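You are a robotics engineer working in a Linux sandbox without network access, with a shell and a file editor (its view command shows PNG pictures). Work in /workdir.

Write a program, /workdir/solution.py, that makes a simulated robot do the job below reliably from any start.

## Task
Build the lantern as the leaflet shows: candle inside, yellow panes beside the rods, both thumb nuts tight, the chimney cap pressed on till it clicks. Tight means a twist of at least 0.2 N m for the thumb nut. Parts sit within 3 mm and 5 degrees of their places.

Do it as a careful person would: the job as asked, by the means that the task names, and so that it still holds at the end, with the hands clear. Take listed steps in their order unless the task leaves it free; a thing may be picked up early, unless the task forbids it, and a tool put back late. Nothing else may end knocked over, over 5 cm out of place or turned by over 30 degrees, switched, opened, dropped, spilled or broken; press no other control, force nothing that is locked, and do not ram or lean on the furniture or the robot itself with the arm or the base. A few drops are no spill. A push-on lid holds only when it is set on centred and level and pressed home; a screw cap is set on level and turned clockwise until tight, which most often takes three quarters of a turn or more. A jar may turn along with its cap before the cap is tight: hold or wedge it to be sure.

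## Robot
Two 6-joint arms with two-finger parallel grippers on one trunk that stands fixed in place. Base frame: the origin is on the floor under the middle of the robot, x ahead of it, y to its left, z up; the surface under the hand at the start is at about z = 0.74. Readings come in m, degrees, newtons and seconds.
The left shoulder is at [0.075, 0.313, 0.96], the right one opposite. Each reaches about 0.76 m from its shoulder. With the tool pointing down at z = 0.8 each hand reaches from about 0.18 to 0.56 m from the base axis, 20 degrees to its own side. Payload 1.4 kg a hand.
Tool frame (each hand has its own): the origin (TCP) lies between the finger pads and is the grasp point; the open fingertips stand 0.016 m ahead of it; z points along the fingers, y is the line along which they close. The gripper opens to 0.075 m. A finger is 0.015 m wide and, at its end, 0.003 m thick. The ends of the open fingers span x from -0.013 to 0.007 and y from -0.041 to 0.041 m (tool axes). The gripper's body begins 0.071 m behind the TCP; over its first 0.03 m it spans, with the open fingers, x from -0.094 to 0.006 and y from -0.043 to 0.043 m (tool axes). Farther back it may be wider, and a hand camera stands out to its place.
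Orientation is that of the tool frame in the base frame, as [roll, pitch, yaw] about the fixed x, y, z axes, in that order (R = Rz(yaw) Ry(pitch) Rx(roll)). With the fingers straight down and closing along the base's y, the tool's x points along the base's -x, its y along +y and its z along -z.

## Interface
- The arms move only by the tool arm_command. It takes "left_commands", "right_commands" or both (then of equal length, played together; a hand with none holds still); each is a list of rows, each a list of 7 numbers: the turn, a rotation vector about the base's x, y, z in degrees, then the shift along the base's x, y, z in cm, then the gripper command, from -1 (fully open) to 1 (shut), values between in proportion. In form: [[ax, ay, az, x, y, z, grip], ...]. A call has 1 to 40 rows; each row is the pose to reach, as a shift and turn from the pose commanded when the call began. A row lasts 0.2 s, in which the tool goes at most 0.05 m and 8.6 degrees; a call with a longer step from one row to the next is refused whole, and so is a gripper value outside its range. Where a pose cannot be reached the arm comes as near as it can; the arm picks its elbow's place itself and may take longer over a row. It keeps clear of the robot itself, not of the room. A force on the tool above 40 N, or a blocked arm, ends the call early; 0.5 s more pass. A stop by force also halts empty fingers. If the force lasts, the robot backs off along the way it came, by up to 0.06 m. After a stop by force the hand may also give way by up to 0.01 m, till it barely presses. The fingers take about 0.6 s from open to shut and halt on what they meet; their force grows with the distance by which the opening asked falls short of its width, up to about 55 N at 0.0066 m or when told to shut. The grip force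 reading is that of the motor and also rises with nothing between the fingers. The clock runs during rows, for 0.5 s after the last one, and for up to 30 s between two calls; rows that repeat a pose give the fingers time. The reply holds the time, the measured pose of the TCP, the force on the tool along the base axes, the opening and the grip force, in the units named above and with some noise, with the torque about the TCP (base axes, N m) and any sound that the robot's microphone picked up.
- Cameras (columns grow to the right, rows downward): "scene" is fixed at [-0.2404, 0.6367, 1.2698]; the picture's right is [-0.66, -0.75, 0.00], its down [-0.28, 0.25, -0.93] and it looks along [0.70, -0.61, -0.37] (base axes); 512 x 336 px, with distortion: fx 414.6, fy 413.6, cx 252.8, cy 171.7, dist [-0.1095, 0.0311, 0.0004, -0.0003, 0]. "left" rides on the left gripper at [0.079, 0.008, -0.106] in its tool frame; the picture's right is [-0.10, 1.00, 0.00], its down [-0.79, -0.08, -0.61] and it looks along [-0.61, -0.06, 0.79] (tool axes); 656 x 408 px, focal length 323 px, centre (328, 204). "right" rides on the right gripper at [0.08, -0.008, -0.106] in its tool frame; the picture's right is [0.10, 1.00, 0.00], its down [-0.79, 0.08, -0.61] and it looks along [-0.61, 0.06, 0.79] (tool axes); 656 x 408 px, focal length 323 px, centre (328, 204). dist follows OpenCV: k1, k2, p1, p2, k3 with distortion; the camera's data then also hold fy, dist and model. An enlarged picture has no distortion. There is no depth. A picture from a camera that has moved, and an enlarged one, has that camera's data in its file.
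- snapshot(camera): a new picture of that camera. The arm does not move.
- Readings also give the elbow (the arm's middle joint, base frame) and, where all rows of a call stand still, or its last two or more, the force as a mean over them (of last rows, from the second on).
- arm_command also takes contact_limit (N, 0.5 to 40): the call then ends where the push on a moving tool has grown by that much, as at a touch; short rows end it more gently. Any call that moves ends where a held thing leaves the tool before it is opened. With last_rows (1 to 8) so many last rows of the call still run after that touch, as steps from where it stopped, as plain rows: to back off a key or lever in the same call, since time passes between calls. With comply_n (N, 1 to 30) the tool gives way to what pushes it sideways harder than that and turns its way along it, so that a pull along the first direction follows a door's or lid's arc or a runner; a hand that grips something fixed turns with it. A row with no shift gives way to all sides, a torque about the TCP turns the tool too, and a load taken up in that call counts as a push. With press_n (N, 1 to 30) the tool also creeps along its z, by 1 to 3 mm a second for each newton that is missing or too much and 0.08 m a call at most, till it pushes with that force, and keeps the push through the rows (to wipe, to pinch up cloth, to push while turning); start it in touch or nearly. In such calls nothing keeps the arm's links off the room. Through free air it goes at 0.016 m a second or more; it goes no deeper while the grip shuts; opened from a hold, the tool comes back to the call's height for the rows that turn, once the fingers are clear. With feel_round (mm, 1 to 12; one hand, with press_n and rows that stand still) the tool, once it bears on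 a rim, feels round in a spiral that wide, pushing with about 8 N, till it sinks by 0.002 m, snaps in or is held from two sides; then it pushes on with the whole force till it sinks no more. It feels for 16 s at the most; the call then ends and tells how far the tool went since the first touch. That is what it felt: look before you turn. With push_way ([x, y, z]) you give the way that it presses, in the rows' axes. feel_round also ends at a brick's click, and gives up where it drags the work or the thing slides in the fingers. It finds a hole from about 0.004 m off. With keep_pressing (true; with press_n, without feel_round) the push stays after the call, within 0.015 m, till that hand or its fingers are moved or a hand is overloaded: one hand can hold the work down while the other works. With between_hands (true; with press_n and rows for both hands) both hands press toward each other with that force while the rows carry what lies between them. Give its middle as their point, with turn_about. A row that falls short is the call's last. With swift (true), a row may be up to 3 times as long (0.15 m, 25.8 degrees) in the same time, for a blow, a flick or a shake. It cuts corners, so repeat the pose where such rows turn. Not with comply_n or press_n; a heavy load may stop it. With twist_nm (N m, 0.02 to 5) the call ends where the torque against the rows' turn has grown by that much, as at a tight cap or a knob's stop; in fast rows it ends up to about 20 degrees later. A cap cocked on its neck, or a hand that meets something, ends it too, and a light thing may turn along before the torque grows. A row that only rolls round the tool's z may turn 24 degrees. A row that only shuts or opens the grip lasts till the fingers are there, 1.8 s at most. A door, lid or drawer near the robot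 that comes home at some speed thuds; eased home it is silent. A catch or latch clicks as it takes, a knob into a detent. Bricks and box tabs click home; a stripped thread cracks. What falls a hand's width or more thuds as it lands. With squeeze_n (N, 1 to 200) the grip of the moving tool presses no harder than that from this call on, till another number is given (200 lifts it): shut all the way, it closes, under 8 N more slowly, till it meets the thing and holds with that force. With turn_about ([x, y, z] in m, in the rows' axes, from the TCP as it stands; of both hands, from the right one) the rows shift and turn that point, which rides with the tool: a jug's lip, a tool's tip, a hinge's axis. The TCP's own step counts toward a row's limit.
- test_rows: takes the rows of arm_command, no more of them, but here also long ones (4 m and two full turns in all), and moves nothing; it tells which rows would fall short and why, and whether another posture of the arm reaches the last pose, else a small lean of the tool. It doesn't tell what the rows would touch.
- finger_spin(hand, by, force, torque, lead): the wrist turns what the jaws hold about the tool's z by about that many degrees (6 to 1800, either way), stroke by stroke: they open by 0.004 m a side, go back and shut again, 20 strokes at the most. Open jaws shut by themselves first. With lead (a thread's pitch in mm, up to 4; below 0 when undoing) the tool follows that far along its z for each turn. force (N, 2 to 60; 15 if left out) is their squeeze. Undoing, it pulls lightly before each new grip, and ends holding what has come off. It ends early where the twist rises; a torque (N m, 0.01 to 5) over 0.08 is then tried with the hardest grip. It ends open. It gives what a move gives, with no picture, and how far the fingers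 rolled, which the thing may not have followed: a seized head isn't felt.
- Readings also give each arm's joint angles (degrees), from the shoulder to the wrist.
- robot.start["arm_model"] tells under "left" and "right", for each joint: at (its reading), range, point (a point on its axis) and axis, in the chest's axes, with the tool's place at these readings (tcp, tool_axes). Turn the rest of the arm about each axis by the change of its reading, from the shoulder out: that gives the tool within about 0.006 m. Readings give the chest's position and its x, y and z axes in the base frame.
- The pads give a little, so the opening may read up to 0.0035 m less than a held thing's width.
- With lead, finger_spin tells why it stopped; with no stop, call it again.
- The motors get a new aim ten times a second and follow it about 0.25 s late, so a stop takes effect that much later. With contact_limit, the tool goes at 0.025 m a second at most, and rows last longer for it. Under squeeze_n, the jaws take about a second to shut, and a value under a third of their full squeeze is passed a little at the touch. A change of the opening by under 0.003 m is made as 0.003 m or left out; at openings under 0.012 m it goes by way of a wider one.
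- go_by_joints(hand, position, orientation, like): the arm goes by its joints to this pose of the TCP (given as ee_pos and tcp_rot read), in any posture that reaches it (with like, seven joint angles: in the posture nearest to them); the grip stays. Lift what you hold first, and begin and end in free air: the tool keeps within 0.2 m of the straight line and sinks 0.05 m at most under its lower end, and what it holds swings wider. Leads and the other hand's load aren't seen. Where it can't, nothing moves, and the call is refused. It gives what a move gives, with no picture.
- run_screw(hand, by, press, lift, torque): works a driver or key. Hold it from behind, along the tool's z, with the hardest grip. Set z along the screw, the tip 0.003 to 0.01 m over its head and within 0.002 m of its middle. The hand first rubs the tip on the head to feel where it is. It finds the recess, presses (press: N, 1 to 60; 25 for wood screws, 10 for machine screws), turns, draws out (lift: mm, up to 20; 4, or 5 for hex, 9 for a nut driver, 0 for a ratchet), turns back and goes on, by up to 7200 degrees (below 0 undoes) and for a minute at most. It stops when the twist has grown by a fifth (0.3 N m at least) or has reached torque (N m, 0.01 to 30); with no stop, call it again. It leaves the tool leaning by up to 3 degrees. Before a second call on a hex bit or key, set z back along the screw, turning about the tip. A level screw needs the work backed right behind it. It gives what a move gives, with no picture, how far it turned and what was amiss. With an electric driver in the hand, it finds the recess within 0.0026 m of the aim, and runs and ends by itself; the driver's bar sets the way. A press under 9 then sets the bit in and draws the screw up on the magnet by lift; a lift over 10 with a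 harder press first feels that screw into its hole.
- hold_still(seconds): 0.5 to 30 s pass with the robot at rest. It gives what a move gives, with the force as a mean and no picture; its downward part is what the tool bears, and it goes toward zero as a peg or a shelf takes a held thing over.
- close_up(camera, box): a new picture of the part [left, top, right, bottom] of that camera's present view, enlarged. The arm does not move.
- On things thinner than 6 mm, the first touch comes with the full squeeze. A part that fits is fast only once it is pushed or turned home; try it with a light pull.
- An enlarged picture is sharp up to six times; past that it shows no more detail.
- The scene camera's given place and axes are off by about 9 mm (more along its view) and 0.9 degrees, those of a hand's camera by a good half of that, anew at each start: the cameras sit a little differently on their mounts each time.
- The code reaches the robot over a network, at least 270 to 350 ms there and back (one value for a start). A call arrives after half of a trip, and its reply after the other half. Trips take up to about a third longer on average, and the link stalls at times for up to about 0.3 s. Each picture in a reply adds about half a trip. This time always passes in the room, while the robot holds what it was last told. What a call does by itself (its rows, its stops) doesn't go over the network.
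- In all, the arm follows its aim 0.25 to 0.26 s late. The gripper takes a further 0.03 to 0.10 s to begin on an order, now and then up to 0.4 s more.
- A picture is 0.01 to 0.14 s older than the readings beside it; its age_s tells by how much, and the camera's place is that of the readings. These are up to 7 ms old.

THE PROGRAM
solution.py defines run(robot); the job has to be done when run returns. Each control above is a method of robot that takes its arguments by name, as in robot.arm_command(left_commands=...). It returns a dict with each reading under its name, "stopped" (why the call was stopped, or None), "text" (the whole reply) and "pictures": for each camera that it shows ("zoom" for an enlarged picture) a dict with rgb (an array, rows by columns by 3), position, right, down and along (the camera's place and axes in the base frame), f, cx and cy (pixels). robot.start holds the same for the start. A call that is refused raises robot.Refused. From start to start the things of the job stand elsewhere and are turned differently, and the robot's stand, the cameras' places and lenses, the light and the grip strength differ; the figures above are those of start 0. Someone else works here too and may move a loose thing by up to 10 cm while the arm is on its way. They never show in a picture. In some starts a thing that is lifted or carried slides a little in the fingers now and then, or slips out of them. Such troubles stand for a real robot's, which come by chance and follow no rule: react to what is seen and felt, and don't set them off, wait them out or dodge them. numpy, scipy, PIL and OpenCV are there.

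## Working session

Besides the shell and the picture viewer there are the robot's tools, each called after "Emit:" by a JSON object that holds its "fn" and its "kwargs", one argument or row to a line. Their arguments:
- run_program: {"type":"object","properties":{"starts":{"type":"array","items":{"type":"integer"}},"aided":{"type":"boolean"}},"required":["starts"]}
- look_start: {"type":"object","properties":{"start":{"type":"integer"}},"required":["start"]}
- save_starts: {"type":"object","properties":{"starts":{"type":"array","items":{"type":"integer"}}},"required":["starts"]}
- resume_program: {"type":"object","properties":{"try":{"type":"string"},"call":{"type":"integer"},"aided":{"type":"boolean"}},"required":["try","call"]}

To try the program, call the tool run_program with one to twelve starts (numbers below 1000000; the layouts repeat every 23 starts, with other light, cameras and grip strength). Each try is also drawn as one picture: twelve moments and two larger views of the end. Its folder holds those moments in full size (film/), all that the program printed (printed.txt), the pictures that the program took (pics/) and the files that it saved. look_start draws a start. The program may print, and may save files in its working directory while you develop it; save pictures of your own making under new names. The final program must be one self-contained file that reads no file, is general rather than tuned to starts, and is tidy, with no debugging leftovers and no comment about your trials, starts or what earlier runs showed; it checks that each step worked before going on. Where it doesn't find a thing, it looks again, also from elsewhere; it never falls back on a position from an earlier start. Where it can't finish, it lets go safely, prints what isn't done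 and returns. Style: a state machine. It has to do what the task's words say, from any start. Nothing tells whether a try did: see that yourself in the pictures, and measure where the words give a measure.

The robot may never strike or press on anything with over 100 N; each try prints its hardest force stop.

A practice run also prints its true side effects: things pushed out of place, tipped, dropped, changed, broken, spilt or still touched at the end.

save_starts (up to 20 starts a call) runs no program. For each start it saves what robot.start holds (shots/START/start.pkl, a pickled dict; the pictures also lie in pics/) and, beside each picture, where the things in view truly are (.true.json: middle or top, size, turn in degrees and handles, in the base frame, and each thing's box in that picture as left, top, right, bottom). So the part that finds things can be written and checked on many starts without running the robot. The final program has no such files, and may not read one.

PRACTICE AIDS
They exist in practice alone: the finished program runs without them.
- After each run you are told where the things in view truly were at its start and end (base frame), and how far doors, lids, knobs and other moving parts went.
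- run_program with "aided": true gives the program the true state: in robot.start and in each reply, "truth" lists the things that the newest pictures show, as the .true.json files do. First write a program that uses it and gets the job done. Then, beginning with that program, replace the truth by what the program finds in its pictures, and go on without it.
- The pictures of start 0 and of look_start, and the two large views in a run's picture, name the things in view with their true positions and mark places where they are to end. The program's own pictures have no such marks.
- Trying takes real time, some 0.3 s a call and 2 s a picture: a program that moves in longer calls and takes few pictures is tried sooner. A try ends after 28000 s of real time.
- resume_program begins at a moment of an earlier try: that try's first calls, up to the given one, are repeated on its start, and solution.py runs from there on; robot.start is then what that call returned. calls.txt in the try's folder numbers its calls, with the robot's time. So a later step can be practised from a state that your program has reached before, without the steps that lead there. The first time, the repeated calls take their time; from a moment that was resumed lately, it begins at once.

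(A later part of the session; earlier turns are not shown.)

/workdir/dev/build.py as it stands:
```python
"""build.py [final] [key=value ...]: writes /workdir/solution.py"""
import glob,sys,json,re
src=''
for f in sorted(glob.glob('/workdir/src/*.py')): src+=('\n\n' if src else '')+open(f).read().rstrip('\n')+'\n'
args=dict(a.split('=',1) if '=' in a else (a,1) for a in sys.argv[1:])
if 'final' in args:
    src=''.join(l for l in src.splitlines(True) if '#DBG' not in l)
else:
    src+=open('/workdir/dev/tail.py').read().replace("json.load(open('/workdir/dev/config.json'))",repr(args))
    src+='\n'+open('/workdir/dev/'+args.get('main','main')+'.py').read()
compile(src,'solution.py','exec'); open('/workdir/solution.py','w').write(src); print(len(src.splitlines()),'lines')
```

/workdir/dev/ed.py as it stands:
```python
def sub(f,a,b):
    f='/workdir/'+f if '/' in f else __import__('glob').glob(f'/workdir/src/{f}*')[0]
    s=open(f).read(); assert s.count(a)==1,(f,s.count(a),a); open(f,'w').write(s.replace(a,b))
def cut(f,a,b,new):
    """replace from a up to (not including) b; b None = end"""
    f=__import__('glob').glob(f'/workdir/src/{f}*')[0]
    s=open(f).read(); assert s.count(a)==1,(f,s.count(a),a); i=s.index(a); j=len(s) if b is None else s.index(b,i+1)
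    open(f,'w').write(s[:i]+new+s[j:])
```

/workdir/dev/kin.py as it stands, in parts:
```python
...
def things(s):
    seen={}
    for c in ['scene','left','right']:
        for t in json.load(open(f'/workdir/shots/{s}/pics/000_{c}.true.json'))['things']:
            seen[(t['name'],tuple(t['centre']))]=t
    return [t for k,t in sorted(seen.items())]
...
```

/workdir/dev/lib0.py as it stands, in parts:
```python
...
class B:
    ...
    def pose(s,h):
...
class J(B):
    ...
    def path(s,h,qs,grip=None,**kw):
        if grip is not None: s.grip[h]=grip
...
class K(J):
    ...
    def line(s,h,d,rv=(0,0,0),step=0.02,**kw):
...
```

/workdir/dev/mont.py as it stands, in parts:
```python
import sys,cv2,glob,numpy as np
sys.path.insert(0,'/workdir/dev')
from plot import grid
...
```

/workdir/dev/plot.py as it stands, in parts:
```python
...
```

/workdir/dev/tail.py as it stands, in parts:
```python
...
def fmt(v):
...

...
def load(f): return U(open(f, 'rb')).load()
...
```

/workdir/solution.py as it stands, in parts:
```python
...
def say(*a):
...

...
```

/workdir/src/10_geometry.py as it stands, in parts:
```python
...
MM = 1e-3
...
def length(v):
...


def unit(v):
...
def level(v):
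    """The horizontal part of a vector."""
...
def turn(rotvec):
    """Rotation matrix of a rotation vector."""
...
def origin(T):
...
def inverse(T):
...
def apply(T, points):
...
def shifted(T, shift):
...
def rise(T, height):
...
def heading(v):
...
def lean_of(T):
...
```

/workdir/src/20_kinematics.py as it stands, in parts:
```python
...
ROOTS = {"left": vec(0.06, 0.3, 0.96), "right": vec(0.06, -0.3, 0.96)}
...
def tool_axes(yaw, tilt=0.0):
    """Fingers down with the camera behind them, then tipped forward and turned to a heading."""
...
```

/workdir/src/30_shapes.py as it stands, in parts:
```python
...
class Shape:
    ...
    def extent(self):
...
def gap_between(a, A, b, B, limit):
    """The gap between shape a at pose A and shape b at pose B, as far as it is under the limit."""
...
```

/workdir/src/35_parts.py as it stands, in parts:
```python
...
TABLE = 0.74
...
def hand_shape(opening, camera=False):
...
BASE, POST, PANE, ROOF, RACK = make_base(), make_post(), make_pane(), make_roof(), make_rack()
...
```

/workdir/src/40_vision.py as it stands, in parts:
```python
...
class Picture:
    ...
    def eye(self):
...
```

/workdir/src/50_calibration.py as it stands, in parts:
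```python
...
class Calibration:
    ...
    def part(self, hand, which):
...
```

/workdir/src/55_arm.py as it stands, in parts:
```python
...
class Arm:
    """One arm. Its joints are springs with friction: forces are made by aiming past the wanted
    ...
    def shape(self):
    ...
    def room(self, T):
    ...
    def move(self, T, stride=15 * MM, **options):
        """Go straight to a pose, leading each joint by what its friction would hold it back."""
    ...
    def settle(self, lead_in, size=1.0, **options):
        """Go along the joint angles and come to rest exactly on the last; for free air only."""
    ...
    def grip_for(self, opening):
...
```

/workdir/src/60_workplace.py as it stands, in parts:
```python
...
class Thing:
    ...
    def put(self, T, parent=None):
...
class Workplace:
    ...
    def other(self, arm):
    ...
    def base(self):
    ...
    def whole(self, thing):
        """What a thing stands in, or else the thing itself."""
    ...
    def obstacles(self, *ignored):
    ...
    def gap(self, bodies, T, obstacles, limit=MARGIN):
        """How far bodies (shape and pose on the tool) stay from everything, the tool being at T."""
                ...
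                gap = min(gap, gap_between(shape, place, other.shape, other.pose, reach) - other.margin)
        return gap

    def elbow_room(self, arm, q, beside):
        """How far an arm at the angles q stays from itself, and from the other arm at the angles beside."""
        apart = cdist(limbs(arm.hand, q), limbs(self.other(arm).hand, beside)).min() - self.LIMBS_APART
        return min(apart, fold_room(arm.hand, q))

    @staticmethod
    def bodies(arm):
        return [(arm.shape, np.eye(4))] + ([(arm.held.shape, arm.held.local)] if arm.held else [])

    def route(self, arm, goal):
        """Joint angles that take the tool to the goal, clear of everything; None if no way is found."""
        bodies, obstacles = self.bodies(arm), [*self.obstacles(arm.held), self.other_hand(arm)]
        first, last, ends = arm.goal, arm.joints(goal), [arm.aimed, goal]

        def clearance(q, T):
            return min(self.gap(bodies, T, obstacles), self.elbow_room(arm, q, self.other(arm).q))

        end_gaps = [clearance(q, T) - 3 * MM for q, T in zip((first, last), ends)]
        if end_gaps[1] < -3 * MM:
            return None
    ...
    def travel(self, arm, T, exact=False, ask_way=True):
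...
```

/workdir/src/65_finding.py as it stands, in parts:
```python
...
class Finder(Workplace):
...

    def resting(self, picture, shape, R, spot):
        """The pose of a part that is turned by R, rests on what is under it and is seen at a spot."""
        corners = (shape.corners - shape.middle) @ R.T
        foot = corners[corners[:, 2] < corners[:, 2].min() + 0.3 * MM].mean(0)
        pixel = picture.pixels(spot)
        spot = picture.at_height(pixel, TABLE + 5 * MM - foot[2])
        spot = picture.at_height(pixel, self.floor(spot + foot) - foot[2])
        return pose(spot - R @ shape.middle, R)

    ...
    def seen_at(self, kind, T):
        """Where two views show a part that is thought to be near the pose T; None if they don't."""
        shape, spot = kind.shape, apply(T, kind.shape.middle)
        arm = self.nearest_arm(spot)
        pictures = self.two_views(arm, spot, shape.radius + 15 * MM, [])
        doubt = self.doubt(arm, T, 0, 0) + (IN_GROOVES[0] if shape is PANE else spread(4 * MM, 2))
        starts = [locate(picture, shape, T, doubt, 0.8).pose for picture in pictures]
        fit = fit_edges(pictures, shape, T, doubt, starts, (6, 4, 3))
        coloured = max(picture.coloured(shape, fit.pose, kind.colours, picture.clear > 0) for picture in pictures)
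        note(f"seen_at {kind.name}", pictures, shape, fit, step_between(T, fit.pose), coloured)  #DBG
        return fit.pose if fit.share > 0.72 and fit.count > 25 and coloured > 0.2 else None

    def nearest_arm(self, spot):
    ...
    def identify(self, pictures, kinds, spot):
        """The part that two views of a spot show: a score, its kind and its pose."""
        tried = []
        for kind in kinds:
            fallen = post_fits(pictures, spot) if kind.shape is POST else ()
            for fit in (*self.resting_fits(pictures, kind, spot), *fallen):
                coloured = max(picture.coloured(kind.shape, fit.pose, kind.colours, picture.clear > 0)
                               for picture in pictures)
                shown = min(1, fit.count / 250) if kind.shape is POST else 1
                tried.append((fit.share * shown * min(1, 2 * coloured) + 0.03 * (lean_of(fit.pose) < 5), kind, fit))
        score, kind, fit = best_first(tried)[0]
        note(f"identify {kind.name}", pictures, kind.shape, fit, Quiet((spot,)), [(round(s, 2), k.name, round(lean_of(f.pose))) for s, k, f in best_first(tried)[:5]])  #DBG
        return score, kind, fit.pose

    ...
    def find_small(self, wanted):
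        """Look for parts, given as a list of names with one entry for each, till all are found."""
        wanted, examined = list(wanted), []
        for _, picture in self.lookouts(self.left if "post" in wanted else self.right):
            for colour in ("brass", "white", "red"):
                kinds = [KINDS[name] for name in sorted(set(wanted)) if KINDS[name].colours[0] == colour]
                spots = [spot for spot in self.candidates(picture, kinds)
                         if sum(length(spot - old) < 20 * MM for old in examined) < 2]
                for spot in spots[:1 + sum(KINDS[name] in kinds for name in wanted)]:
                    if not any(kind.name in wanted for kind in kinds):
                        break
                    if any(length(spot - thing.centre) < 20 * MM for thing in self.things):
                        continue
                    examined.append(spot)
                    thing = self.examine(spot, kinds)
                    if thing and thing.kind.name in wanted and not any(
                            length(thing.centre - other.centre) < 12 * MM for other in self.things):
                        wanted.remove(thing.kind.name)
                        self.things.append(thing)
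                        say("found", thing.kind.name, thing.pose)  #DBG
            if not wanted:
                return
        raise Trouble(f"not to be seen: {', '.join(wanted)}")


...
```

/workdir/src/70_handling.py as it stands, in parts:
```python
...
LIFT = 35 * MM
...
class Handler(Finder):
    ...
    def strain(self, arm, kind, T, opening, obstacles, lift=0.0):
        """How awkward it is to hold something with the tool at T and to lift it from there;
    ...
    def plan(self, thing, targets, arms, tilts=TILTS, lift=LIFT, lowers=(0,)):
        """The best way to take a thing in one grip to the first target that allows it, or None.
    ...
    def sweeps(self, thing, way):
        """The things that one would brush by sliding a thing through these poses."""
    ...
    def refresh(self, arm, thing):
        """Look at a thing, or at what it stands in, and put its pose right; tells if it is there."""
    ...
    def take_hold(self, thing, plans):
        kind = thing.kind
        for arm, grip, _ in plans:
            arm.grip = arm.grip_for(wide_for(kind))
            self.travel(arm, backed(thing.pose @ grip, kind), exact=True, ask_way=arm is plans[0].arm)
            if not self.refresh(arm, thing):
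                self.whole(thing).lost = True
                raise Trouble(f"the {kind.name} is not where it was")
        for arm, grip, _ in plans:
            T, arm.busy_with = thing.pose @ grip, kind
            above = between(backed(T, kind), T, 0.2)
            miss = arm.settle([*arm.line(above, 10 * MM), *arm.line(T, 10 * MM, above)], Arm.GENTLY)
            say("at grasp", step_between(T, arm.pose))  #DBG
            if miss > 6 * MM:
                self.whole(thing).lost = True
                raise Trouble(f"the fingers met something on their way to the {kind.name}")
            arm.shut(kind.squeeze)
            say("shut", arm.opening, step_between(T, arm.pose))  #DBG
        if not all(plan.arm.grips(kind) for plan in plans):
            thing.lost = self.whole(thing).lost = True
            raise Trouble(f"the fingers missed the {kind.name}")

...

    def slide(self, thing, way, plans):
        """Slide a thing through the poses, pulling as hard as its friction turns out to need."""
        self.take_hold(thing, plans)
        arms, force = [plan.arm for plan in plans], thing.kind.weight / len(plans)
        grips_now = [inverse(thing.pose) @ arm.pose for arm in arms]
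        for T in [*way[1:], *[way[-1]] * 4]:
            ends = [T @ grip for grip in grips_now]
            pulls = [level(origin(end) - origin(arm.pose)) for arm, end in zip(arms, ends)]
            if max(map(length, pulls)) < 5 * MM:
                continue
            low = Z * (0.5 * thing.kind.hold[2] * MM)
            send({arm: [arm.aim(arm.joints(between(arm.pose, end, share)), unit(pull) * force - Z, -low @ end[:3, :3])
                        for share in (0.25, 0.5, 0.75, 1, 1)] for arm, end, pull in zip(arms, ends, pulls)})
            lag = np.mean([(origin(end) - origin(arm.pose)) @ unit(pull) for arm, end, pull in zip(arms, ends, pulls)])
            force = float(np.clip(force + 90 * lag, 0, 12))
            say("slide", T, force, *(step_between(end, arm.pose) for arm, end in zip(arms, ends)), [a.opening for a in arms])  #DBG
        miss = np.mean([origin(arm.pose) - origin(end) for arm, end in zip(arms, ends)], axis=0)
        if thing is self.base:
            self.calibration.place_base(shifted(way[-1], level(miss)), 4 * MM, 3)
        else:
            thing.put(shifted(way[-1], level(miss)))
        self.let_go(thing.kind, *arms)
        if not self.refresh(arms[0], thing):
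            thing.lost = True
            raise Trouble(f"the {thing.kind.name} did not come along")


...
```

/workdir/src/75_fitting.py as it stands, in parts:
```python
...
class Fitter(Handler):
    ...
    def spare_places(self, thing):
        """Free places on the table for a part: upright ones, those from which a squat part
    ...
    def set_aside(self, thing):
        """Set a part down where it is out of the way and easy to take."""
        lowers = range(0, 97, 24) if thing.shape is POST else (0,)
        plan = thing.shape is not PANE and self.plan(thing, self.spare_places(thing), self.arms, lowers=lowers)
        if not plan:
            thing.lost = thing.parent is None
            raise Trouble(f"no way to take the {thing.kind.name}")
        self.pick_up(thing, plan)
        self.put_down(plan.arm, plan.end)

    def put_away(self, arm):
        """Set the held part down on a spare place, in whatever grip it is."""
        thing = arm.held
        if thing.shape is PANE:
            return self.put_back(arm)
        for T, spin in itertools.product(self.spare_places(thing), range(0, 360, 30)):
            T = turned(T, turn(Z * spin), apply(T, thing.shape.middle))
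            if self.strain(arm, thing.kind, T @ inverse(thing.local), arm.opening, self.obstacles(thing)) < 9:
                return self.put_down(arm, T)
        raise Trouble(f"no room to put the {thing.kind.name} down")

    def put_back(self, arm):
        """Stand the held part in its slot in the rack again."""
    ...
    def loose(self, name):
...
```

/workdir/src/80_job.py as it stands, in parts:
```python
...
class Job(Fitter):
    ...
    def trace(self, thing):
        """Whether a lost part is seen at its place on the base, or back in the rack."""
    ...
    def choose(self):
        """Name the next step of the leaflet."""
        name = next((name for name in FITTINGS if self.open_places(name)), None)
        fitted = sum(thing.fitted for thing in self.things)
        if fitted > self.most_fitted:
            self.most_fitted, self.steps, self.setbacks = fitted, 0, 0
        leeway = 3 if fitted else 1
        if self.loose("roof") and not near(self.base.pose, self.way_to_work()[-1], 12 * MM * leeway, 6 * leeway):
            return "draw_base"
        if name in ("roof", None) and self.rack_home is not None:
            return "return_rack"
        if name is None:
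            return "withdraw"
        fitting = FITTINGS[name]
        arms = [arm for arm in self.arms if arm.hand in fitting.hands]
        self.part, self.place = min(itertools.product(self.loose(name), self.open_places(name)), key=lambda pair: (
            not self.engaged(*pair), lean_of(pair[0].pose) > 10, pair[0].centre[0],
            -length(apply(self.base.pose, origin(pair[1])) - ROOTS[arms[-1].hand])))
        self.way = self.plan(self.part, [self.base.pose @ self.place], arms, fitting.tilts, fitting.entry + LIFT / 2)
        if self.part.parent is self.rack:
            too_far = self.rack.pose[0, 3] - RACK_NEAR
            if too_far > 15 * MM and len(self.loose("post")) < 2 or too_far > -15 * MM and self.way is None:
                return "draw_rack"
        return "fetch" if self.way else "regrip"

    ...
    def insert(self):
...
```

```bash
cd /workdir && python3 - <<'E'
import sys; sys.path.insert(0,'/workdir/dev')
from ed import *
sub('65','''        return fit.pose if fit.share > 0.72 and fit.count > 25 and coloured > 0.2 else None
''','''        there = length(level(origin(fit.pose) - origin(T))) < 12 * MM
        return fit.pose if there and fit.share > 0.72 and fit.count > 25 and coloured > 0.2 else None
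''')
sub('65','''                shown = min(1, fit.count / 250) if kind.shape is POST else 1
''','''                shown = min(1, fit.count / 250) if kind.shape is POST else 1
                shown *= length(apply(fit.pose, kind.shape.middle) - spot) < 0.1
''')
sub('65','''                        self.things.append(thing)
                        say("found"''','''                        self.things.append(thing)
                        if self.lies_on(self.rack, thing):
                            thing.put(thing.pose, self.rack)
                        say("found"''')
sub('65','''    def resting(self, picture''','''    @staticmethod
    def lies_on(fixture, thing):
        """Whether a thing is wholly off the table and over a fixture."""
        over = np.abs(apply(inverse(fixture.pose), thing.centre)[:2]) < fixture.shape.extent[:2]
        return over.all() and apply(thing.pose, thing.shape.corners)[:, 2].min() > TABLE + 6 * MM

    def resting(self, picture''')
sub('70','''            if not self.refresh(arm, thing):
                self.whole(thing).lost = True
''','''            if not self.refresh(arm, thing):
                thing.lost = thing.shape is POST
                self.whole(thing).lost = True
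''')
sub('80','''        self.way = self.plan(self.part, [self.base.pose @ self.place], arms, fitting.tilts, fitting.entry + LIFT / 2)
        if self.part.parent is self.rack:
''','''        if name == "post" and self.part.parent is None:
            arms = self.arms
        self.way = self.plan(self.part, [self.base.pose @ self.place], arms, fitting.tilts, fitting.entry + LIFT / 2)
        if self.part.parent is self.rack:
''')
sub('75','''            thing.lost = thing.parent is None
''','''            thing.lost = thing.slot is None
''')
E
grep -n "lost" src/*.py | cut -c1-150
```

```text
src/60_workplace.py:15:        self.fitted = self.lost = False
src/65_finding.py:70:                if not thing.lost and (np.abs(apply(inverse(thing.pose), spot)[:2]) < thing.shape.extent[:2]).all():
src/70_handling.py:132:                thing.lost = thing.shape is POST
src/70_handling.py:133:                self.whole(thing).lost = True
src/70_handling.py:141:                self.whole(thing).lost = True
src/70_handling.py:146:            thing.lost = self.whole(thing).lost = True
src/70_handling.py:192:            thing.lost = True
src/75_fitting.py:46:            thing.lost = thing.slot is None
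src/75_fitting.py:137:            self.base.lost = True
src/75_fitting.py:225:        thing.fast, thing.lost, self.base.lost = False, True, True
src/75_fitting.py:304:        thing.lost = T is None
src/80_job.py:38:        self.surveyed, self.base.lost = True, False
src/80_job.py:42:        """Look for all that has not been found yet, or has been lost."""
src/80_job.py:43:        if self.base.lost:
src/80_job.py:47:        if self.rack.lost:
src/80_job.py:49:            self.rack.lost = False
src/80_job.py:50:        self.strays += [thing for thing in self.things if thing.lost]
src/80_job.py:51:        self.things = [thing for thing in self.things if not thing.lost]
src/80_job.py:69:        self.base.lost = not all([self.view_base(arm, 0, 40) for arm in free])
src/80_job.py:70:        if self.base.lost:
src/80_job.py:80:        """Whether a lost part is seen at its place on the base, or back in the rack."""
src/80_job.py:81:        thing.lost = False
src/80_job.py:122:                    thing.lost = True
```

```bash
cd /workdir && python3 - <<'E'
import sys; sys.path.insert(0,'/workdir/dev')
from ed import *
sub('75','thing.lost = thing.slot is None','thing.lost = thing.parent is None')
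sub('65','''                            thing.put(thing.pose, self.rack)
''','''                            thing.put(thing.pose, self.rack)
                            thing.slot = thing.local
''')
sub('75','''        if thing.shape is PANE:
            return self.put_back(arm)''','''        if thing.shape is PANE and thing.slot is not None:
            return self.put_back(arm)''')
E
cat > dev/x_.py <<'E'
from base import *
job=load('/workdir/runs/042_start206/ck/229.pkl')
th=job.loose('post')[0]; print(fmt(th.pose), th.pose[:3,2], th.centre)
for arm in job.arms:
  for tilt in (0,10,20,30,40,50):
    az=heading(th.centre-ROOTS[arm.hand])
    print(arm.hand,tilt,[round(arm.room(pose(th.centre+X*dx,tool_axes(0,tilt)))) for dx in (0.03,0,-.03,-.06,-.09)], [round(arm.room(pose(th.centre+X*dx,tool_axes(90,0)))) for dx in (0.03,0,-.03,-.06,-.09,-.12)])
for dx in np.arange(0,0.12,0.015):
    T=th.pose; th.put(shifted(T,-X*dx)); p=job.plan(th,job.spare_places(th),job.arms,lowers=range(0,97,24)); th.put(T); print(round(dx,3),p and p.arm.hand)
E
cd dev && python3 x_.py
```

```text
[[598.6 199.1 746.4] yaw -43.1 lean 89.8] [ 0.1064 -0.9943  0.0041] [0.6052 0.1374 0.7466]
left 0 [-16, -16, -16, -16, -4] [-16, -16, -16, 11, 10, 9]
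left 10 [-16, -16, -16, 11, 31] [-16, -16, -16, 11, 10, 9]
left 20 [-16, -16, 20, 37, 49] [-16, -16, -16, 11, 10, 9]
left 30 [6, 28, 42, 51, 56] [-16, -16, -16, 11, 10, 9]
left 40 [33, 45, 51, 53, 44] [-16, -16, -16, 11, 10, 9]
left 50 [43, 48, 51, 43, 35] [-16, -16, -16, 11, 10, 9]
right 0 [-16, -16, -16, -16, -16] [-16, -16, -16, -16, -16, -16]
right 10 [-16, -16, -16, -16, -16] [-16, -16, -16, -16, -16, -16]
right 20 [-16, -16, -16, -16, -16] [-16, -16, -16, -16, -16, -16]
right 30 [-16, -16, -16, -16, -16] [-16, -16, -16, -16, -16, -16]
right 40 [-16, -16, -16, -16, -16] [-16, -16, -16, -16, -16, -16]
right 50 [-16, -16, -16, -16, 12] [-16, -16, -16, -16, -16, -16]
0.0 None
0.015 left
0.03 left
0.045 left
0.06 left
0.075 left
0.09 left
0.105 left
```

```bash
cd /workdir && python3 - <<'E'
import sys; sys.path.insert(0,'/workdir/dev')
from ed import *
sub('75','''            thing.lost = thing.parent is None
''','''            thing.lost = thing.parent is None
            if thing.lost and thing.shape is POST and lean_of(thing.pose) > 80:
                self.rake(thing)
''')
sub('70','''    def slide(self, thing, way, plans):''','''    def rake(self, thing):
        """Draw a lying post sideways toward an arm with its open fingers, if there is room."""
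        arm, across = self.nearest_arm(thing.centre), unit(np.cross(Z, thing.pose[:3, 2]))
        pull = across * math.copysign(70 * MM, across @ (ROOTS[arm.hand] - thing.centre))
        start = pose(level(thing.centre - 0.3 * pull) + Z * (TABLE + 21 * MM), tool_axes(heading(-pull), 35))
        end, others = shifted(start, pull), self.obstacles(thing)
        if self.sweeps(thing, [shifted(thing.pose, share * pull) for share in (0.4, 0.8)]) or any(
                self.strain(arm, thing.kind, T, Arm.OPEN, others, LIFT) == math.inf for T in (start, end)):
            return
        arm.grip = arm.grip_for(Arm.OPEN)
        self.travel(arm, rise(start, LIFT), exact=True)
        arm.settle(arm.line(start, 8 * MM), Arm.GENTLY)
        arm.move(end, 6 * MM)
        arm.move(shifted(end, 2 * LIFT * Z - 0.4 * pull), 10 * MM)

    def slide(self, thing, way, plans):''')
E
python3 dev/build.py setbacks=6 drop=1,3 'until=fetch:red pane'
```

```text
2588 lines
```

Emit:
{"fn": "run_program", "kwargs": {
  "starts": [198,202,203,206],
  "aided": true
}}

```text
start 198: the program ran to its end; ended at 863 s after 363 calls; force stops 0; side effects: none; picture: runs/043_start198/film.png
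truly, at the start (base frame, m): lantern base middle [0.499, -0.075, 0.813], turned -100.0 degrees; grooved post middle [0.601, 0.148, 0.812], turned -83.0 degrees; grooved post middle [0.555, 0.143, 0.812], turned -83.0 degrees; grooved post middle [0.51, 0.137, 0.812], turned -83.0 degrees; grooved post middle [0.464, 0.132, 0.812], turned -83.0 degrees; red glass pane middle [0.587, 0.253, 0.802], turned -83.0 degrees; red glass pane middle [0.541, 0.248, 0.802], turned -83.0 degrees; yellow glass pane middle [0.499, 0.242, 0.802], turned -83.0 degrees; yellow glass pane middle [0.453, 0.237, 0.802], turned -83.0 degrees; pillar candle middle [0.38, -0.184, 0.77], turned 10.0 degrees; lantern roof middle [0.595, -0.31, 0.781], turned -90.0 degrees; thumb nut middle [0.432, -0.276, 0.747], turned -155.0 degrees; thumb nut middle [0.485, -0.337, 0.757], turned 90.0 degrees; chimney cap middle [0.392, -0.426, 0.752], turned -77.0 degrees; teal t-shirt middle [0.503, 0.489, 0.772], its own corners (two of the hem, then the upper outer ends) [[0.424, 0.485, 0.741], [0.496, 0.493, 0.741], [0.552, 0.391, 0.741], [0.448, 0.566, 0.741]], the middle of its top edge [0.587, 0.466, 0.745], 20% lying open; square parts board middle [0.56, -0.31, 0.745], turned -90.0 degrees
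truly, at the end (base frame, m): lantern base middle [0.273, -0.023, 0.813], turned -104.0 degrees; grooved post middle [0.544, 0.144, 0.781], turned -86.0 degrees; grooved post middle [0.334, 0.013, 0.808], turned -104.0 degrees; grooved post middle [0.309, -0.084, 0.808], turned -104.0 degrees; grooved post middle [0.35, -0.251, 0.747], turned 102.0 degrees; red glass pane middle [0.587, 0.253, 0.802], turned -83.0 degrees; red glass pane middle [0.541, 0.248, 0.802], turned -83.0 degrees; yellow glass pane middle [0.499, 0.243, 0.802], turned -83.0 degrees; yellow glass pane middle [0.453, 0.237, 0.802], turned -83.0 degrees; pillar candle middle [0.272, -0.024, 0.794], turned -30.0 degrees; lantern roof middle [0.595, -0.31, 0.781], turned -90.0 degrees; thumb nut middle [0.432, -0.276, 0.747], turned -155.0 degrees; thumb nut middle [0.485, -0.337, 0.757], turned 90.0 degrees; chimney cap middle [0.392, -0.426, 0.752], turned -77.0 degrees; pane stand middle [0.525, 0.205, 0.757], turned -83.0 degrees; teal t-shirt middle [0.503, 0.489, 0.772], its own corners (two of the hem, then the upper outer ends) [[0.424, 0.485, 0.741], [0.496, 0.493, 0.741], [0.552, 0.391, 0.741], [0.448, 0.566, 0.741]], the middle of its top edge [0.587, 0.466, 0.745], 20% lying open

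start 202: the program ran to its end; ended at 617 s after 283 calls; force stops 0; side effects: none; picture: runs/043_start202/film.png
truly, at the start (base frame, m): lantern base middle [0.481, -0.059, 0.813], turned -98.0 degrees; grooved post middle [0.628, 0.183, 0.812], turned -80.0 degrees; grooved post middle [0.582, 0.175, 0.812], turned -80.0 degrees; grooved post middle [0.537, 0.168, 0.812], turned -80.0 degrees; grooved post middle [0.492, 0.16, 0.812], turned -80.0 degrees; red glass pane middle [0.608, 0.287, 0.802], turned -80.0 degrees; red glass pane middle [0.563, 0.28, 0.802], turned -80.0 degrees; yellow glass pane middle [0.521, 0.272, 0.802], turned -80.0 degrees; yellow glass pane middle [0.475, 0.265, 0.802], turned -80.0 degrees; pillar candle middle [0.483, -0.225, 0.78], turned -160.0 degrees; lantern roof middle [0.616, -0.359, 0.781], turned 170.0 degrees; thumb nut middle [0.409, -0.28, 0.747], turned 22.0 degrees; thumb nut middle [0.479, -0.354, 0.757], turned 89.0 degrees; chimney cap middle [0.408, -0.41, 0.752], turned -93.0 degrees; teal t-shirt middle [0.503, 0.489, 0.772], its own corners (two of the hem, then the upper outer ends) [[0.424, 0.485, 0.741], [0.496, 0.493, 0.741], [0.552, 0.391, 0.741], [0.448, 0.566, 0.741]], the middle of its top edge [0.587, 0.466, 0.745], 20% lying open; square parts board middle [0.555, -0.329, 0.745], turned -91.0 degrees
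truly, at the end (base frame, m): lantern base middle [0.281, -0.019, 0.813], turned -100.0 degrees; grooved post middle [0.338, 0.022, 0.808], turned 170.0 degrees; grooved post middle [0.24, 0.039, 0.808], turned 170.0 degrees; grooved post middle [0.223, -0.059, 0.808], turned 170.0 degrees; grooved post middle [0.321, -0.076, 0.808], turned 169.0 degrees; red glass pane middle [0.608, 0.287, 0.802], turned -80.0 degrees; red glass pane middle [0.563, 0.28, 0.802], turned -80.0 degrees; yellow glass pane middle [0.521, 0.272, 0.802], turned -80.0 degrees; yellow glass pane middle [0.475, 0.265, 0.802], turned -80.0 degrees; pillar candle middle [0.28, -0.019, 0.794], turned -112.0 degrees; lantern roof middle [0.616, -0.359, 0.781], turned 170.0 degrees; thumb nut middle [0.409, -0.28, 0.747], turned 22.0 degrees; thumb nut middle [0.479, -0.354, 0.757], turned 89.0 degrees; chimney cap middle [0.408, -0.41, 0.752], turned -93.0 degrees; pane stand middle [0.548, 0.237, 0.757], turned -80.0 degrees; lantern leaflet middle [0.79, 0.022, 0.873], turned -94.0 degrees

start 203: the program ran to its end; ended at 558 s after 271 calls; force stops 0; side effects: none; picture: runs/043_start203/film.png
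truly, at the start (base frame, m): lantern base middle [0.486, -0.028, 0.813], turned -85.0 degrees; grooved post middle [0.626, 0.181, 0.812], turned -80.0 degrees; grooved post middle [0.581, 0.173, 0.812], turned -80.0 degrees; grooved post middle [0.536, 0.165, 0.812], turned -80.0 degrees; grooved post middle [0.49, 0.157, 0.812], turned -80.0 degrees; red glass pane middle [0.606, 0.285, 0.802], turned -80.0 degrees; red glass pane middle [0.56, 0.277, 0.802], turned -80.0 degrees; yellow glass pane middle [0.518, 0.269, 0.802], turned -80.0 degrees; yellow glass pane middle [0.473, 0.261, 0.802], turned -80.0 degrees; pillar candle middle [0.372, -0.185, 0.77], turned -25.0 degrees; lantern roof middle [0.652, -0.412, 0.781], turned -118.0 degrees; thumb nut middle [0.371, -0.264, 0.747], turned 89.0 degrees; thumb nut middle [0.483, -0.359, 0.757], turned 90.0 degrees; chimney cap middle [0.452, -0.447, 0.758], turned 56.0 degrees; teal t-shirt middle [0.503, 0.489, 0.772], its own corners (two of the hem, then the upper outer ends) [[0.424, 0.485, 0.741], [0.496, 0.493, 0.741], [0.552, 0.391, 0.741], [0.448, 0.566, 0.741]], the middle of its top edge [0.587, 0.467, 0.745], 20% lying open; square parts board middle [0.558, -0.333, 0.745], turned -90.0 degrees
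truly, at the end (base frame, m): lantern base middle [0.292, -0.013, 0.813], turned -87.0 degrees; grooved post middle [0.24, 0.035, 0.808], turned -177.0 degrees; grooved post middle [0.34, 0.039, 0.808], turned -177.0 degrees; grooved post middle [0.244, -0.065, 0.808], turned -177.0 degrees; grooved post middle [0.344, -0.06, 0.808], turned -177.0 degrees; red glass pane middle [0.511, 0.281, 0.802], turned -81.0 degrees; red glass pane middle [0.465, 0.274, 0.802], turned -81.0 degrees; yellow glass pane middle [0.42, 0.267, 0.802], turned -81.0 degrees; yellow glass pane middle [0.375, 0.26, 0.802], turned -81.0 degrees; pillar candle middle [0.291, -0.013, 0.794], turned -7.0 degrees; lantern roof middle [0.652, -0.412, 0.781], turned -118.0 degrees; thumb nut middle [0.371, -0.264, 0.747], turned 89.0 degrees; thumb nut middle [0.483, -0.359, 0.757], turned 90.0 degrees; chimney cap middle [0.452, -0.447, 0.758], turned 56.0 degrees; pane stand middle [0.45, 0.231, 0.757], turned -81.0 degrees; square parts board middle [0.558, -0.333, 0.745], turned -90.0 degrees

start 206: the program ran to its end; ended at 574 s after 262 calls; force stops 0; side effects: none; picture: runs/043_start206/film.png
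truly, at the start (base frame, m): lantern base middle [0.494, 0.069, 0.813], turned -84.0 degrees; grooved post middle [0.622, 0.244, 0.812], turned -89.0 degrees; grooved post middle [0.576, 0.243, 0.812], turned -89.0 degrees; grooved post middle [0.53, 0.242, 0.812], turned -89.0 degrees; grooved post middle [0.484, 0.242, 0.812], turned -89.0 degrees; red glass pane middle [0.619, 0.35, 0.802], turned -89.0 degrees; red glass pane middle [0.573, 0.349, 0.802], turned -89.0 degrees; yellow glass pane middle [0.53, 0.348, 0.802], turned -89.0 degrees; yellow glass pane middle [0.484, 0.348, 0.802], turned -89.0 degrees; pillar candle middle [0.419, -0.093, 0.77], turned -133.0 degrees; lantern roof middle [0.64, -0.268, 0.781], turned -178.0 degrees; thumb nut middle [0.416, -0.21, 0.747], turned 98.0 degrees; thumb nut middle [0.485, -0.237, 0.757], turned 90.0 degrees; chimney cap middle [0.432, -0.37, 0.752], turned 103.0 degrees; square parts board middle [0.56, -0.21, 0.745], turned -90.0 degrees; teal t-shirt middle [0.503, 0.589, 0.772], its own corners (two of the hem, then the upper outer ends) [[0.424, 0.585, 0.741], [0.496, 0.593, 0.741], [0.552, 0.491, 0.741], [0.448, 0.666, 0.741]], the middle of its top edge [0.587, 0.566, 0.745], 20% lying open
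truly, at the end (base frame, m): lantern base middle [0.282, -0.018, 0.813], turned -83.0 degrees; grooved post middle [0.593, 0.156, 0.747], turned 154.0 degrees; grooved post middle [0.238, -0.074, 0.808], turned -173.0 degrees; grooved post middle [0.338, -0.062, 0.808], turned -173.0 degrees; grooved post middle [0.326, 0.038, 0.808], turned -173.0 degrees; red glass pane middle [0.619, 0.35, 0.802], turned -89.0 degrees; red glass pane middle [0.573, 0.349, 0.802], turned -89.0 degrees; yellow glass pane middle [0.53, 0.348, 0.802], turned -89.0 degrees; yellow glass pane middle [0.484, 0.348, 0.802], turned -89.0 degrees; pillar candle middle [0.282, -0.019, 0.794], turned -126.0 degrees; lantern roof middle [0.64, -0.268, 0.781], turned -178.0 degrees; thumb nut middle [0.416, -0.21, 0.747], turned 98.0 degrees; thumb nut middle [0.485, -0.237, 0.757], turned 90.0 degrees; chimney cap middle [0.432, -0.37, 0.752], turned 103.0 degrees; pane stand middle [0.552, 0.309, 0.757], turned -89.0 degrees; square parts board middle [0.56, -0.21, 0.745], turned -90.0 degrees
```

```bash
cd /workdir && cat > dev/tr.sh <<'E'
#!/bin/bash
# tr.sh RUN_startS : short trace from the first drop or trouble on
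awk '/dropped|TROUBLE/{f=1} f' /workdir/runs/$1/trace.txt | grep -av 'anchor\|at grasp\|dropped . \(right\|left\)\|poised\|lowered\|pushed\|observe\|= choose\|= recover\|= leave\|= find\|candidates\|stroke\|step ' | sed 's/  \[(.*//; s#/[0-9]*/[0-9]* =====# ==#' | cut -c1-${2:-150}
E
chmod +x dev/tr.sh; for s in 198 206; do echo "== $s"; dev/tr.sh 043_start$s; done
```

```text
== 198
118 t259 dropped 1 scene [[447.   64.7 911.4] yaw -177.7 lean 158.4] [([0.496, 0.043, 0.747], -165.0, 90)]
120 t259 TROUBLE insert dropped on purpose
127 t271 seen_at post share 0.42 n 695 [[493.1 148.5 748.5] yaw 4.5 lean 0.8] [21.81  9.72 -1.93  0.17  0.73 -2.76] 0.5107
133 t284 identify post share 0.98 n 671 [[521.1 -13.1 749.2] yaw 11.2 lean 90.0]
133 t284 found post [[521.1 -13.1 749.2] yaw 11.2 lean 90.0]
133 t284 == fetch post
135 t291 refresh rack share 0.95 n 682 [[532.6 210.6 740.7] yaw 7.2 lean 0.1] [-0.18  0.29  0.26  0.03  0.05 -0.06]
138 t298 shut 0.0133 [-0.47 -0.45 -0.14  0.02 -0.19 -0.07]
139 t300 == insert 
154 t324 == fetch post
156 t331 refresh rack share 0.96 n 524 [[532.4 210.1 740.4] yaw 7.2 lean 0.3] [-0.26 -0.42 -0.23 -0.03  0.23 -0.02]
159 t338 shut 0.0133 [-0.69 -0.75  0.13 -0.1  -0.22  0.19]
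160 t340 == insert 
176 t367 == fetch post
178 t374 refresh rack share 0.99 n 234 [[532.3 209.8 740.3] yaw 7.0 lean 0.3] [-0.15 -0.24 -0.16 -0.11  0.03 -0.14]
181 t381 shut 0.0133 [-0.23 -0.08 -0.97 -0.12 -0.04  0.03]
182 t382 == insert 
186 t390 dropped 0 scene [[593.5 118.6 955.1] yaw 176.5 lean 131.0] [([0.544, 0.144, 0.781], -86.0, 90), ([0.496, 0.043, 0.747], -165.0, 90)]
188 t390 TROUBLE insert dropped on purpose
195 t404 seen_at post share 0.33 n 919 [[591.1 160.3 741.5] yaw 7.1 lean 2.0] [-16.67   9.57  -8.6    2.     0.16   0.02] 0.2829
203 t426 identify post share 0.89 n 646 [[493.2 140.5 774.1] yaw 136.7 lean 87.1]
203 t426 found post [[493.2 140.5 774.1] yaw 136.7 lean 87.1]
203 t426 == regrip post
205 t439 refresh post share 0.94 n 411 [[522.6 -12.2 749. ] yaw 13.0 lean 90.0] [ 0.23 -1.67  0.45 -0.13  0.01 -0.47]
208 t446 shut 0.0133 [-0.03  0.25 -0.2   0.03 -0.09 -0.17]
215 t468 == regrip post
217 t475 refresh post share 0.92 n 581 [[ 307.3 -280.8  746.1] yaw -107.4 lean 89.3] [ 0.9   9.31  6.87  2.99 -0.72 -0.21]
220 t483 shut 0.0129 [-0.34 -0.41 -0.74 -0.15  0.15 -0.03]
227 t504 == fetch post
229 t512 refresh post share 0.20 n 796 [[ 290.4 -258.7  740. ] yaw 92.4 lean 1.5] [11.42  9.09  0.05  0.02 -1.53  2.36]
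229 t512 TROUBLE fetch the post is not where it was
237 t526 identify post share 0.91 n 842 [[ 295.4 -262.4  747.3] yaw 102.2 lean 88.7]
237 t526 found post [[ 295.4 -262.4  747.3] yaw 102.2 lean 88.7]
237 t526 == regrip post
239 t535 refresh post share 0.96 n 480 [[ 295.3 -263.4  748.4] yaw 116.4 lean 88.9] [-1.19  0.07 -0.98  0.25  0.19  0.26]
242 t542 shut 0.0129 [ 0.67  0.19  0.05  0.05 -0.03  0.17]
249 t562 == regrip post
252 t572 refresh post share 0.87 n 587 [[ 297.1 -268.7  749.3] yaw 108.5 lean 90.9] [-2.28 -1.13 -0.62  0.14  0.86 -0.29]
255 t579 shut 0.0129 [-0.51 -1.15 -1.08  0.16  0.11  0.08]
256 t581 TROUBLE regrip stopped in row 5 (right hand): the held thing left the tool; the commanded pose is now the measured one
267 t600 identify post share 0.90 n 677 [[ 299.7 -396.   746.9] yaw -72.2 lean 89.3]
267 t600 found post [[ 299.7 -396.   746.9] yaw -72.2 lean 89.3]
267 t600 == regrip post
269 t614 refresh post share 0.98 n 707 [[ 299.6 -395.8  747.7] yaw -113.4 lean 89.7] [ 0.83 -0.12  0.24 -0.23 -0.36 -0.33]
272 t621 shut 0.0129 [ 0.24 -0.23  0.2  -0.01 -0.1  -0.13]
278 t637 == fetch post
280 t646 refresh post share 0.13 n 695 [[ 299.6 -265.1  740. ] yaw -91.2 lean 1.0] [-3.5  -0.57 -0.02 -0.11  1.04 -1.18]
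280 t646 TROUBLE fetch the post is not where it was
288 t660 identify post share 0.90 n 673 [[ 290.2 -379.9  747.2] yaw -73.5 lean 89.1]
288 t660 found post [[ 290.2 -379.9  747.2] yaw -73.5 lean 89.1]
288 t660 == regrip post
290 t674 refresh post share 0.97 n 408 [[ 290.3 -381.   747.9] yaw -71.0 lean 89.2] [ 0.7   0.16 -1.01 -0.36 -0.07  0.02]
293 t681 shut 0.0129 [-0.3  -0.46 -1.15  0.22 -0.11  0.02]
300 t702 == regrip post
303 t713 refresh post share 0.77 n 595 [[ 303.1 -267.9  750.9] yaw 1.0 lean 89.7] [ 3.86 -2.74  0.51 -5.01  0.17 -2.69]
306 t721 shut 0.0129 [-0.86 -0.09  0.06  0.18  0.02 -0.11]
308 t726 TROUBLE regrip stopped in row 9 (right hand): the held thing left the tool; the commanded pose is now the measured one
319 t744 identify post share 0.92 n 758 [[ 268.4 -349.7  748.7] yaw 143.9 lean 90.0]
319 t744 found post [[ 268.4 -349.7  748.7] yaw 143.9 lean 90.0]
319 t744 == regrip post
321 t754 refresh post share 0.99 n 393 [[ 267.7 -350.5  748.8] yaw 143.7 lean 90.0] [-0.13  0.43 -0.97  0.27 -0.    0.01]
324 t761 shut 0.0129 [-0.68 -0.09 -0.34 -0.21  0.06 -0.06]
331 t782 == regrip post
334 t794 refresh post share 0.89 n 569 [[ 294.2 -268.1  749.7] yaw 165.4 lean 90.5] [-2.74 -5.44 -1.5   0.    0.51 -1.94]
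337 t801 shut 0.0129 [-0.35  0.26  0.95 -0.17 -0.12 -0.05]
344 t820 == fetch post
346 t828 refresh post share 0.97 n 780 [[ 294.3 -261.5  740.7] yaw 89.4 lean 0.1] [ 6.67  3.67  0.67 -0.07 -0.03 -0.57]
349 t835 shut 0.0133 [ 0.03  0.35  0.53 -0.08 -0.08  0.16]
350 t837 TROUBLE fetch stopped in row 6 (right hand): the held thing left the tool; the commanded pose is now the measured one
361 t854 identify post share 0.96 n 839 [[ 299.9 -260.7  748.3] yaw -44.1 lean 90.2]
361 t854 found post [[ 299.9 -260.7  748.3] yaw -44.1 lean 90.2]
361 t854 == regrip post
363 t863 END
== 206
108 t225 dropped 4 scene [[483.6  80.8 924.7] yaw 139.1 lean 153.2] [([0.487, 0.044, 0.747], 14.0, 90)]
110 t225 TROUBLE insert dropped on purpose
117 t238 seen_at post share 0.50 n 788 [[481.9 249.7 751.5] yaw 2.4 lean 1.0] [-2.19  2.53  1.15 -0.27 -0.99  1.13] 0.2384
123 t251 identify post share 0.97 n 758 [[472.7 108.4 746.7] yaw 109.8 lean 89.9]
123 t251 found post [[472.7 108.4 746.7] yaw 109.8 lean 89.9]
123 t251 == fetch post
125 t258 refresh rack share 0.95 n 1013 [[551.9 314.4 740.2] yaw 1.3 lean 0.1] [ 0.33 -0.37  0.07 -0.    0.04 -0.04]
128 t265 shut 0.0131 [-0.52  0.73 -0.59 -0.07  0.04 -0.26]
129 t267 == insert 
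145 t294 == fetch post
147 t302 refresh rack share 0.97 n 680 [[551.7 314.8 740.2] yaw 1.3 lean 0.4] [-0.2   0.37 -0.04  0.01  0.22  0.04]
150 t309 shut 0.0133 [-0.89 -1.5  -0.1   0.02  0.04  0.03]
151 t312 == insert 
169 t351 == fetch post
171 t359 refresh rack share 0.97 n 362 [[552.1 313.7 740.3] yaw 1.3 lean 0.5] [ 0.38 -1.09  0.12 -0.04  0.16 -0.01]
174 t366 shut 0.0131 [-1.4   0.26 -1.07  0.04 -0.43  0.  ]
175 t368 == insert 
179 t375 dropped 1 scene [[592.5 195.9 907.3] yaw 167.3 lean 151.0] [([0.593, 0.156, 0.747], 154.0, 90), ([0.487, 0.044, 0.747], 14.0, 90)]
181 t375 TROUBLE insert dropped on purpose
188 t386 seen_at post share 0.17 n 785 [[621.8 238.4 733.3] yaw 3.9 lean 6.5] [ -1.   -10.83 -16.46  -1.85   5.67   2.69] 0.002586
194 t403 identify post share 0.98 n 780 [[620.5 217.7 747.8] yaw 90.3 lean 89.5]
194 t403 found post [[620.5 217.7 747.8] yaw 90.3 lean 89.5]
194 t403 == fetch post
196 t412 refresh post share 1.00 n 414 [[474.9 108.9 748.9] yaw 25.6 lean 89.8] [ 2.26 -2.26  0.04  0.14  0.09 -0.91]
199 t420 shut 0.0131 [ 1.19  0.16 -1.16 -0.23  0.06 -0.13]
200 t422 == insert 
226 t478 == regrip post
226 t478 TROUBLE regrip no way to take the post
232 t494 identify post share 0.98 n 755 [[620.8 218.  747.2] yaw -93.9 lean 89.3]
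232 t494 found post [[620.8 218.  747.2] yaw -93.9 lean 89.3]
232 t494 == regrip post
232 t494 TROUBLE regrip no way to take the post
238 t508 identify post share 0.99 n 771 [[569.5 105.2 746.6] yaw 4.3 lean 89.8]
238 t508 found post [[569.5 105.2 746.6] yaw 4.3 lean 89.8]
238 t508 == regrip post
238 t508 TROUBLE regrip no way to take the post
244 t524 identify post share 0.98 n 773 [[567.2 104.6 747.6] yaw 113.8 lean 90.1]
244 t524 found post [[567.2 104.6 747.6] yaw 113.8 lean 90.1]
244 t524 == regrip post
244 t524 TROUBLE regrip no way to take the post
250 t542 identify post share 0.99 n 791 [[620.1 217.8 747.6] yaw -97.6 lean 89.3]
250 t542 found post [[620.1 217.8 747.6] yaw -97.6 lean 89.3]
250 t542 == regrip post
250 t542 TROUBLE regrip no way to take the post
256 t558 identify post share 0.99 n 682 [[569.9 104.8 746.8] yaw -128.5 lean 88.7]
256 t558 found post [[569.9 104.8 746.8] yaw -128.5 lean 88.7]
256 t558 == regrip post
256 t558 TROUBLE regrip no way to take the post
262 t573 identify post share 0.99 n 728 [[568.5 106.4 747.2] yaw 52.9 lean 89.6]
262 t573 found post [[568.5 106.4 747.2] yaw 52.9 lean 89.6]
262 t573 == regrip post
262 t573 TROUBLE regrip no way to take the post
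262 t573 END
```

```bash
cd /workdir && python3 - <<'E'
import sys; sys.path.insert(0,'/workdir/dev')
from ed import *
cut('70','    def rake(self','    def slide(self','''    def rake(self, thing):
        """Draw a lying post sideways toward an arm with its open fingers, if there is room."""
        arm, across = self.nearest_arm(thing.centre), unit(np.cross(Z, thing.pose[:3, 2]))
        across *= math.copysign(1, across @ (ROOTS[arm.hand] - thing.centre))
        start = pose(level(thing.centre - 21 * MM * across) + Z * (TABLE + 21 * MM), tool_axes(heading(-across), 35))
        for slant in (0, 20, -20, 40, -40):
            pull = turn(Z * slant) @ across * 70 * MM
            end = shifted(start, pull)
            if not self.sweeps(thing, [shifted(thing.pose, 0.8 * pull)]) and all(
                    self.strain(arm, thing.kind, T, Arm.OPEN, self.obstacles(thing), LIFT) < math.inf
                    for T in (start, end)):
                arm.grip = arm.grip_for(Arm.OPEN)
                self.travel(arm, rise(start, LIFT), exact=True)
                arm.settle(arm.line(start, 8 * MM), Arm.GENTLY)
                arm.move(end, 6 * MM)
                return arm.move(shifted(end, 2 * LIFT * Z - 0.4 * pull), 10 * MM)

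''')
E
cat > dev/x_.py <<'E'
from base import *
for f in ('043_start206/ck/226','043_start206/ck/238','042_start206/ck/229'):
    job=load(f'/workdir/runs/{f}.pkl')
    thing=job.loose('post')[0]; print(fmt(thing.pose), thing.pose[:3,2], thing.centre); self=job
    arm, across = self.nearest_arm(thing.centre), unit(np.cross(Z, thing.pose[:3, 2]))
    across *= math.copysign(1, across @ (ROOTS[arm.hand] - thing.centre))
    for tilt in (35,45):
      start = pose(level(thing.centre - 21 * MM * across) + Z * (TABLE + 21 * MM), tool_axes(heading(-across), tilt))
      for slant in (0, 20, -20, 40, -40):
        pull = turn(Z * slant) @ across * 70 * MM
        end = shifted(start, pull)
        print(tilt,slant,[o.kind.name for o in self.sweeps(thing, [shifted(thing.pose, 0.8 * pull)])],[(round(arm.room(T)),round(self.gap([(hand_shape(Arm.OPEN, True), np.eye(4))],T,self.obstacles(thing))*1e3),round(self.strain(arm, thing.kind, T, Arm.OPEN, self.obstacles(thing), LIFT),1)) for T in (start,end)])
E
cd dev && python3 x_.py
```

```text
[[620.5 217.7 747.8] yaw 90.3 lean 89.5] [-0.4321 -0.9018  0.0093] [0.5937 0.1618 0.7484]
35 0 ['rack'] [(37, 4, np.float64(2.8)), (56, 0, inf)]
35 20 ['rack'] [(37, 4, np.float64(2.8)), (55, 4, np.float64(2.6))]
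35 -20 ['rack'] [(37, 4, np.float64(2.8)), (55, -10, inf)]
35 40 ['rack'] [(37, 4, np.float64(2.8)), (56, 4, np.float64(2.6))]
35 -40 ['rack'] [(37, 4, np.float64(2.8)), (52, -12, inf)]
45 0 ['rack'] [(49, -12, inf), (44, -3, inf)]
45 20 ['rack'] [(49, -12, inf), (43, 5, np.float64(2.3))]
45 -20 ['rack'] [(49, -12, inf), (48, -12, inf)]
45 40 ['rack'] [(49, -12, inf), (46, 5, np.float64(2.3))]
45 -40 ['rack'] [(49, -12, inf), (54, -11, inf)]
[[569.5 105.2 746.6] yaw 4.3 lean 89.8] [0.417  0.9089 0.0036] [0.5954 0.1615 0.7468]
35 0 ['rack'] [(36, 4, np.float64(2.7)), (56, 0, inf)]
35 20 ['rack'] [(36, 4, np.float64(2.7)), (56, 4, np.float64(2.6))]
35 -20 ['rack'] [(36, 4, np.float64(2.7)), (55, -10, inf)]
35 40 ['rack'] [(36, 4, np.float64(2.7)), (56, 4, np.float64(2.6))]
35 -40 ['rack'] [(36, 4, np.float64(2.7)), (52, -12, inf)]
45 0 ['rack'] [(48, -11, inf), (44, -2, inf)]
45 20 ['rack'] [(48, -11, inf), (44, 5, np.float64(2.3))]
45 -20 ['rack'] [(48, -11, inf), (48, -12, inf)]
45 40 ['rack'] [(48, -11, inf), (47, 5, np.float64(2.3))]
45 -40 ['rack'] [(48, -11, inf), (54, -11, inf)]
[[598.6 199.1 746.4] yaw -43.1 lean 89.8] [ 0.1064 -0.9943  0.0041] [0.6052 0.1374 0.7466]
35 0 [] [(25, 4, np.float64(3.0)), (53, 4, np.float64(2.6))]
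35 20 [] [(25, 4, np.float64(3.0)), (48, 4, np.float64(2.7))]
35 -20 ['rack'] [(25, 4, np.float64(3.0)), (54, 4, np.float64(2.6))]
35 40 [] [(25, 4, np.float64(3.0)), (39, 4, np.float64(2.8))]
35 -40 ['rack'] [(25, 4, np.float64(3.0)), (54, -1, inf)]
45 0 [] [(43, 5, np.float64(2.3)), (53, 5, np.float64(2.3))]
45 20 [] [(43, 5, np.float64(2.3)), (53, 5, np.float64(2.2))]
45 -20 ['rack'] [(43, 5, np.float64(2.3)), (50, 5, np.float64(2.3))]
45 40 [] [(43, 5, np.float64(2.3)), (49, 5, np.float64(2.3))]
45 -40 ['rack'] [(43, 5, np.float64(2.3)), (51, 0, inf)]
```

```bash
cd /workdir && python3 - <<'E'
import sys; sys.path.insert(0,'/workdir/dev')
from ed import *
cut('70','        for slant in (0, 20, -20, 40, -40):','    def slide(self','''        others = self.obstacles(thing)
        pull = max((turn(Z * slant) @ across * 70 * MM for slant in (0, 20, -20, 40, -40)), key=lambda pull: min(
            gap_between(POST, shifted(thing.pose, pull), other.shape, other.pose, 10 * MM) for other in others))
        end = shifted(start, pull)
        if all(self.strain(arm, thing.kind, T, Arm.OPEN, others, LIFT) < math.inf for T in (start, end)):
            arm.grip = arm.grip_for(Arm.OPEN)
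            self.travel(arm, rise(start, LIFT), exact=True)
            arm.settle(arm.line(start, 8 * MM), Arm.GENTLY)
            arm.move(end, 6 * MM)
            arm.move(shifted(end, 2 * LIFT * Z - 0.4 * pull), 10 * MM)

''')
E
python3 dev/build.py setbacks=4 ck=043_start206/ck/226 'until=fetch:red pane'; sed -n 224,228p runs/043_start206/calls.txt
```

```text
2589 lines
224 478.0 s arm_command
225 478.4 s close_up
226 479.0 s close_up
227 484.6 s arm_command
228 484.9 s snapshot
```

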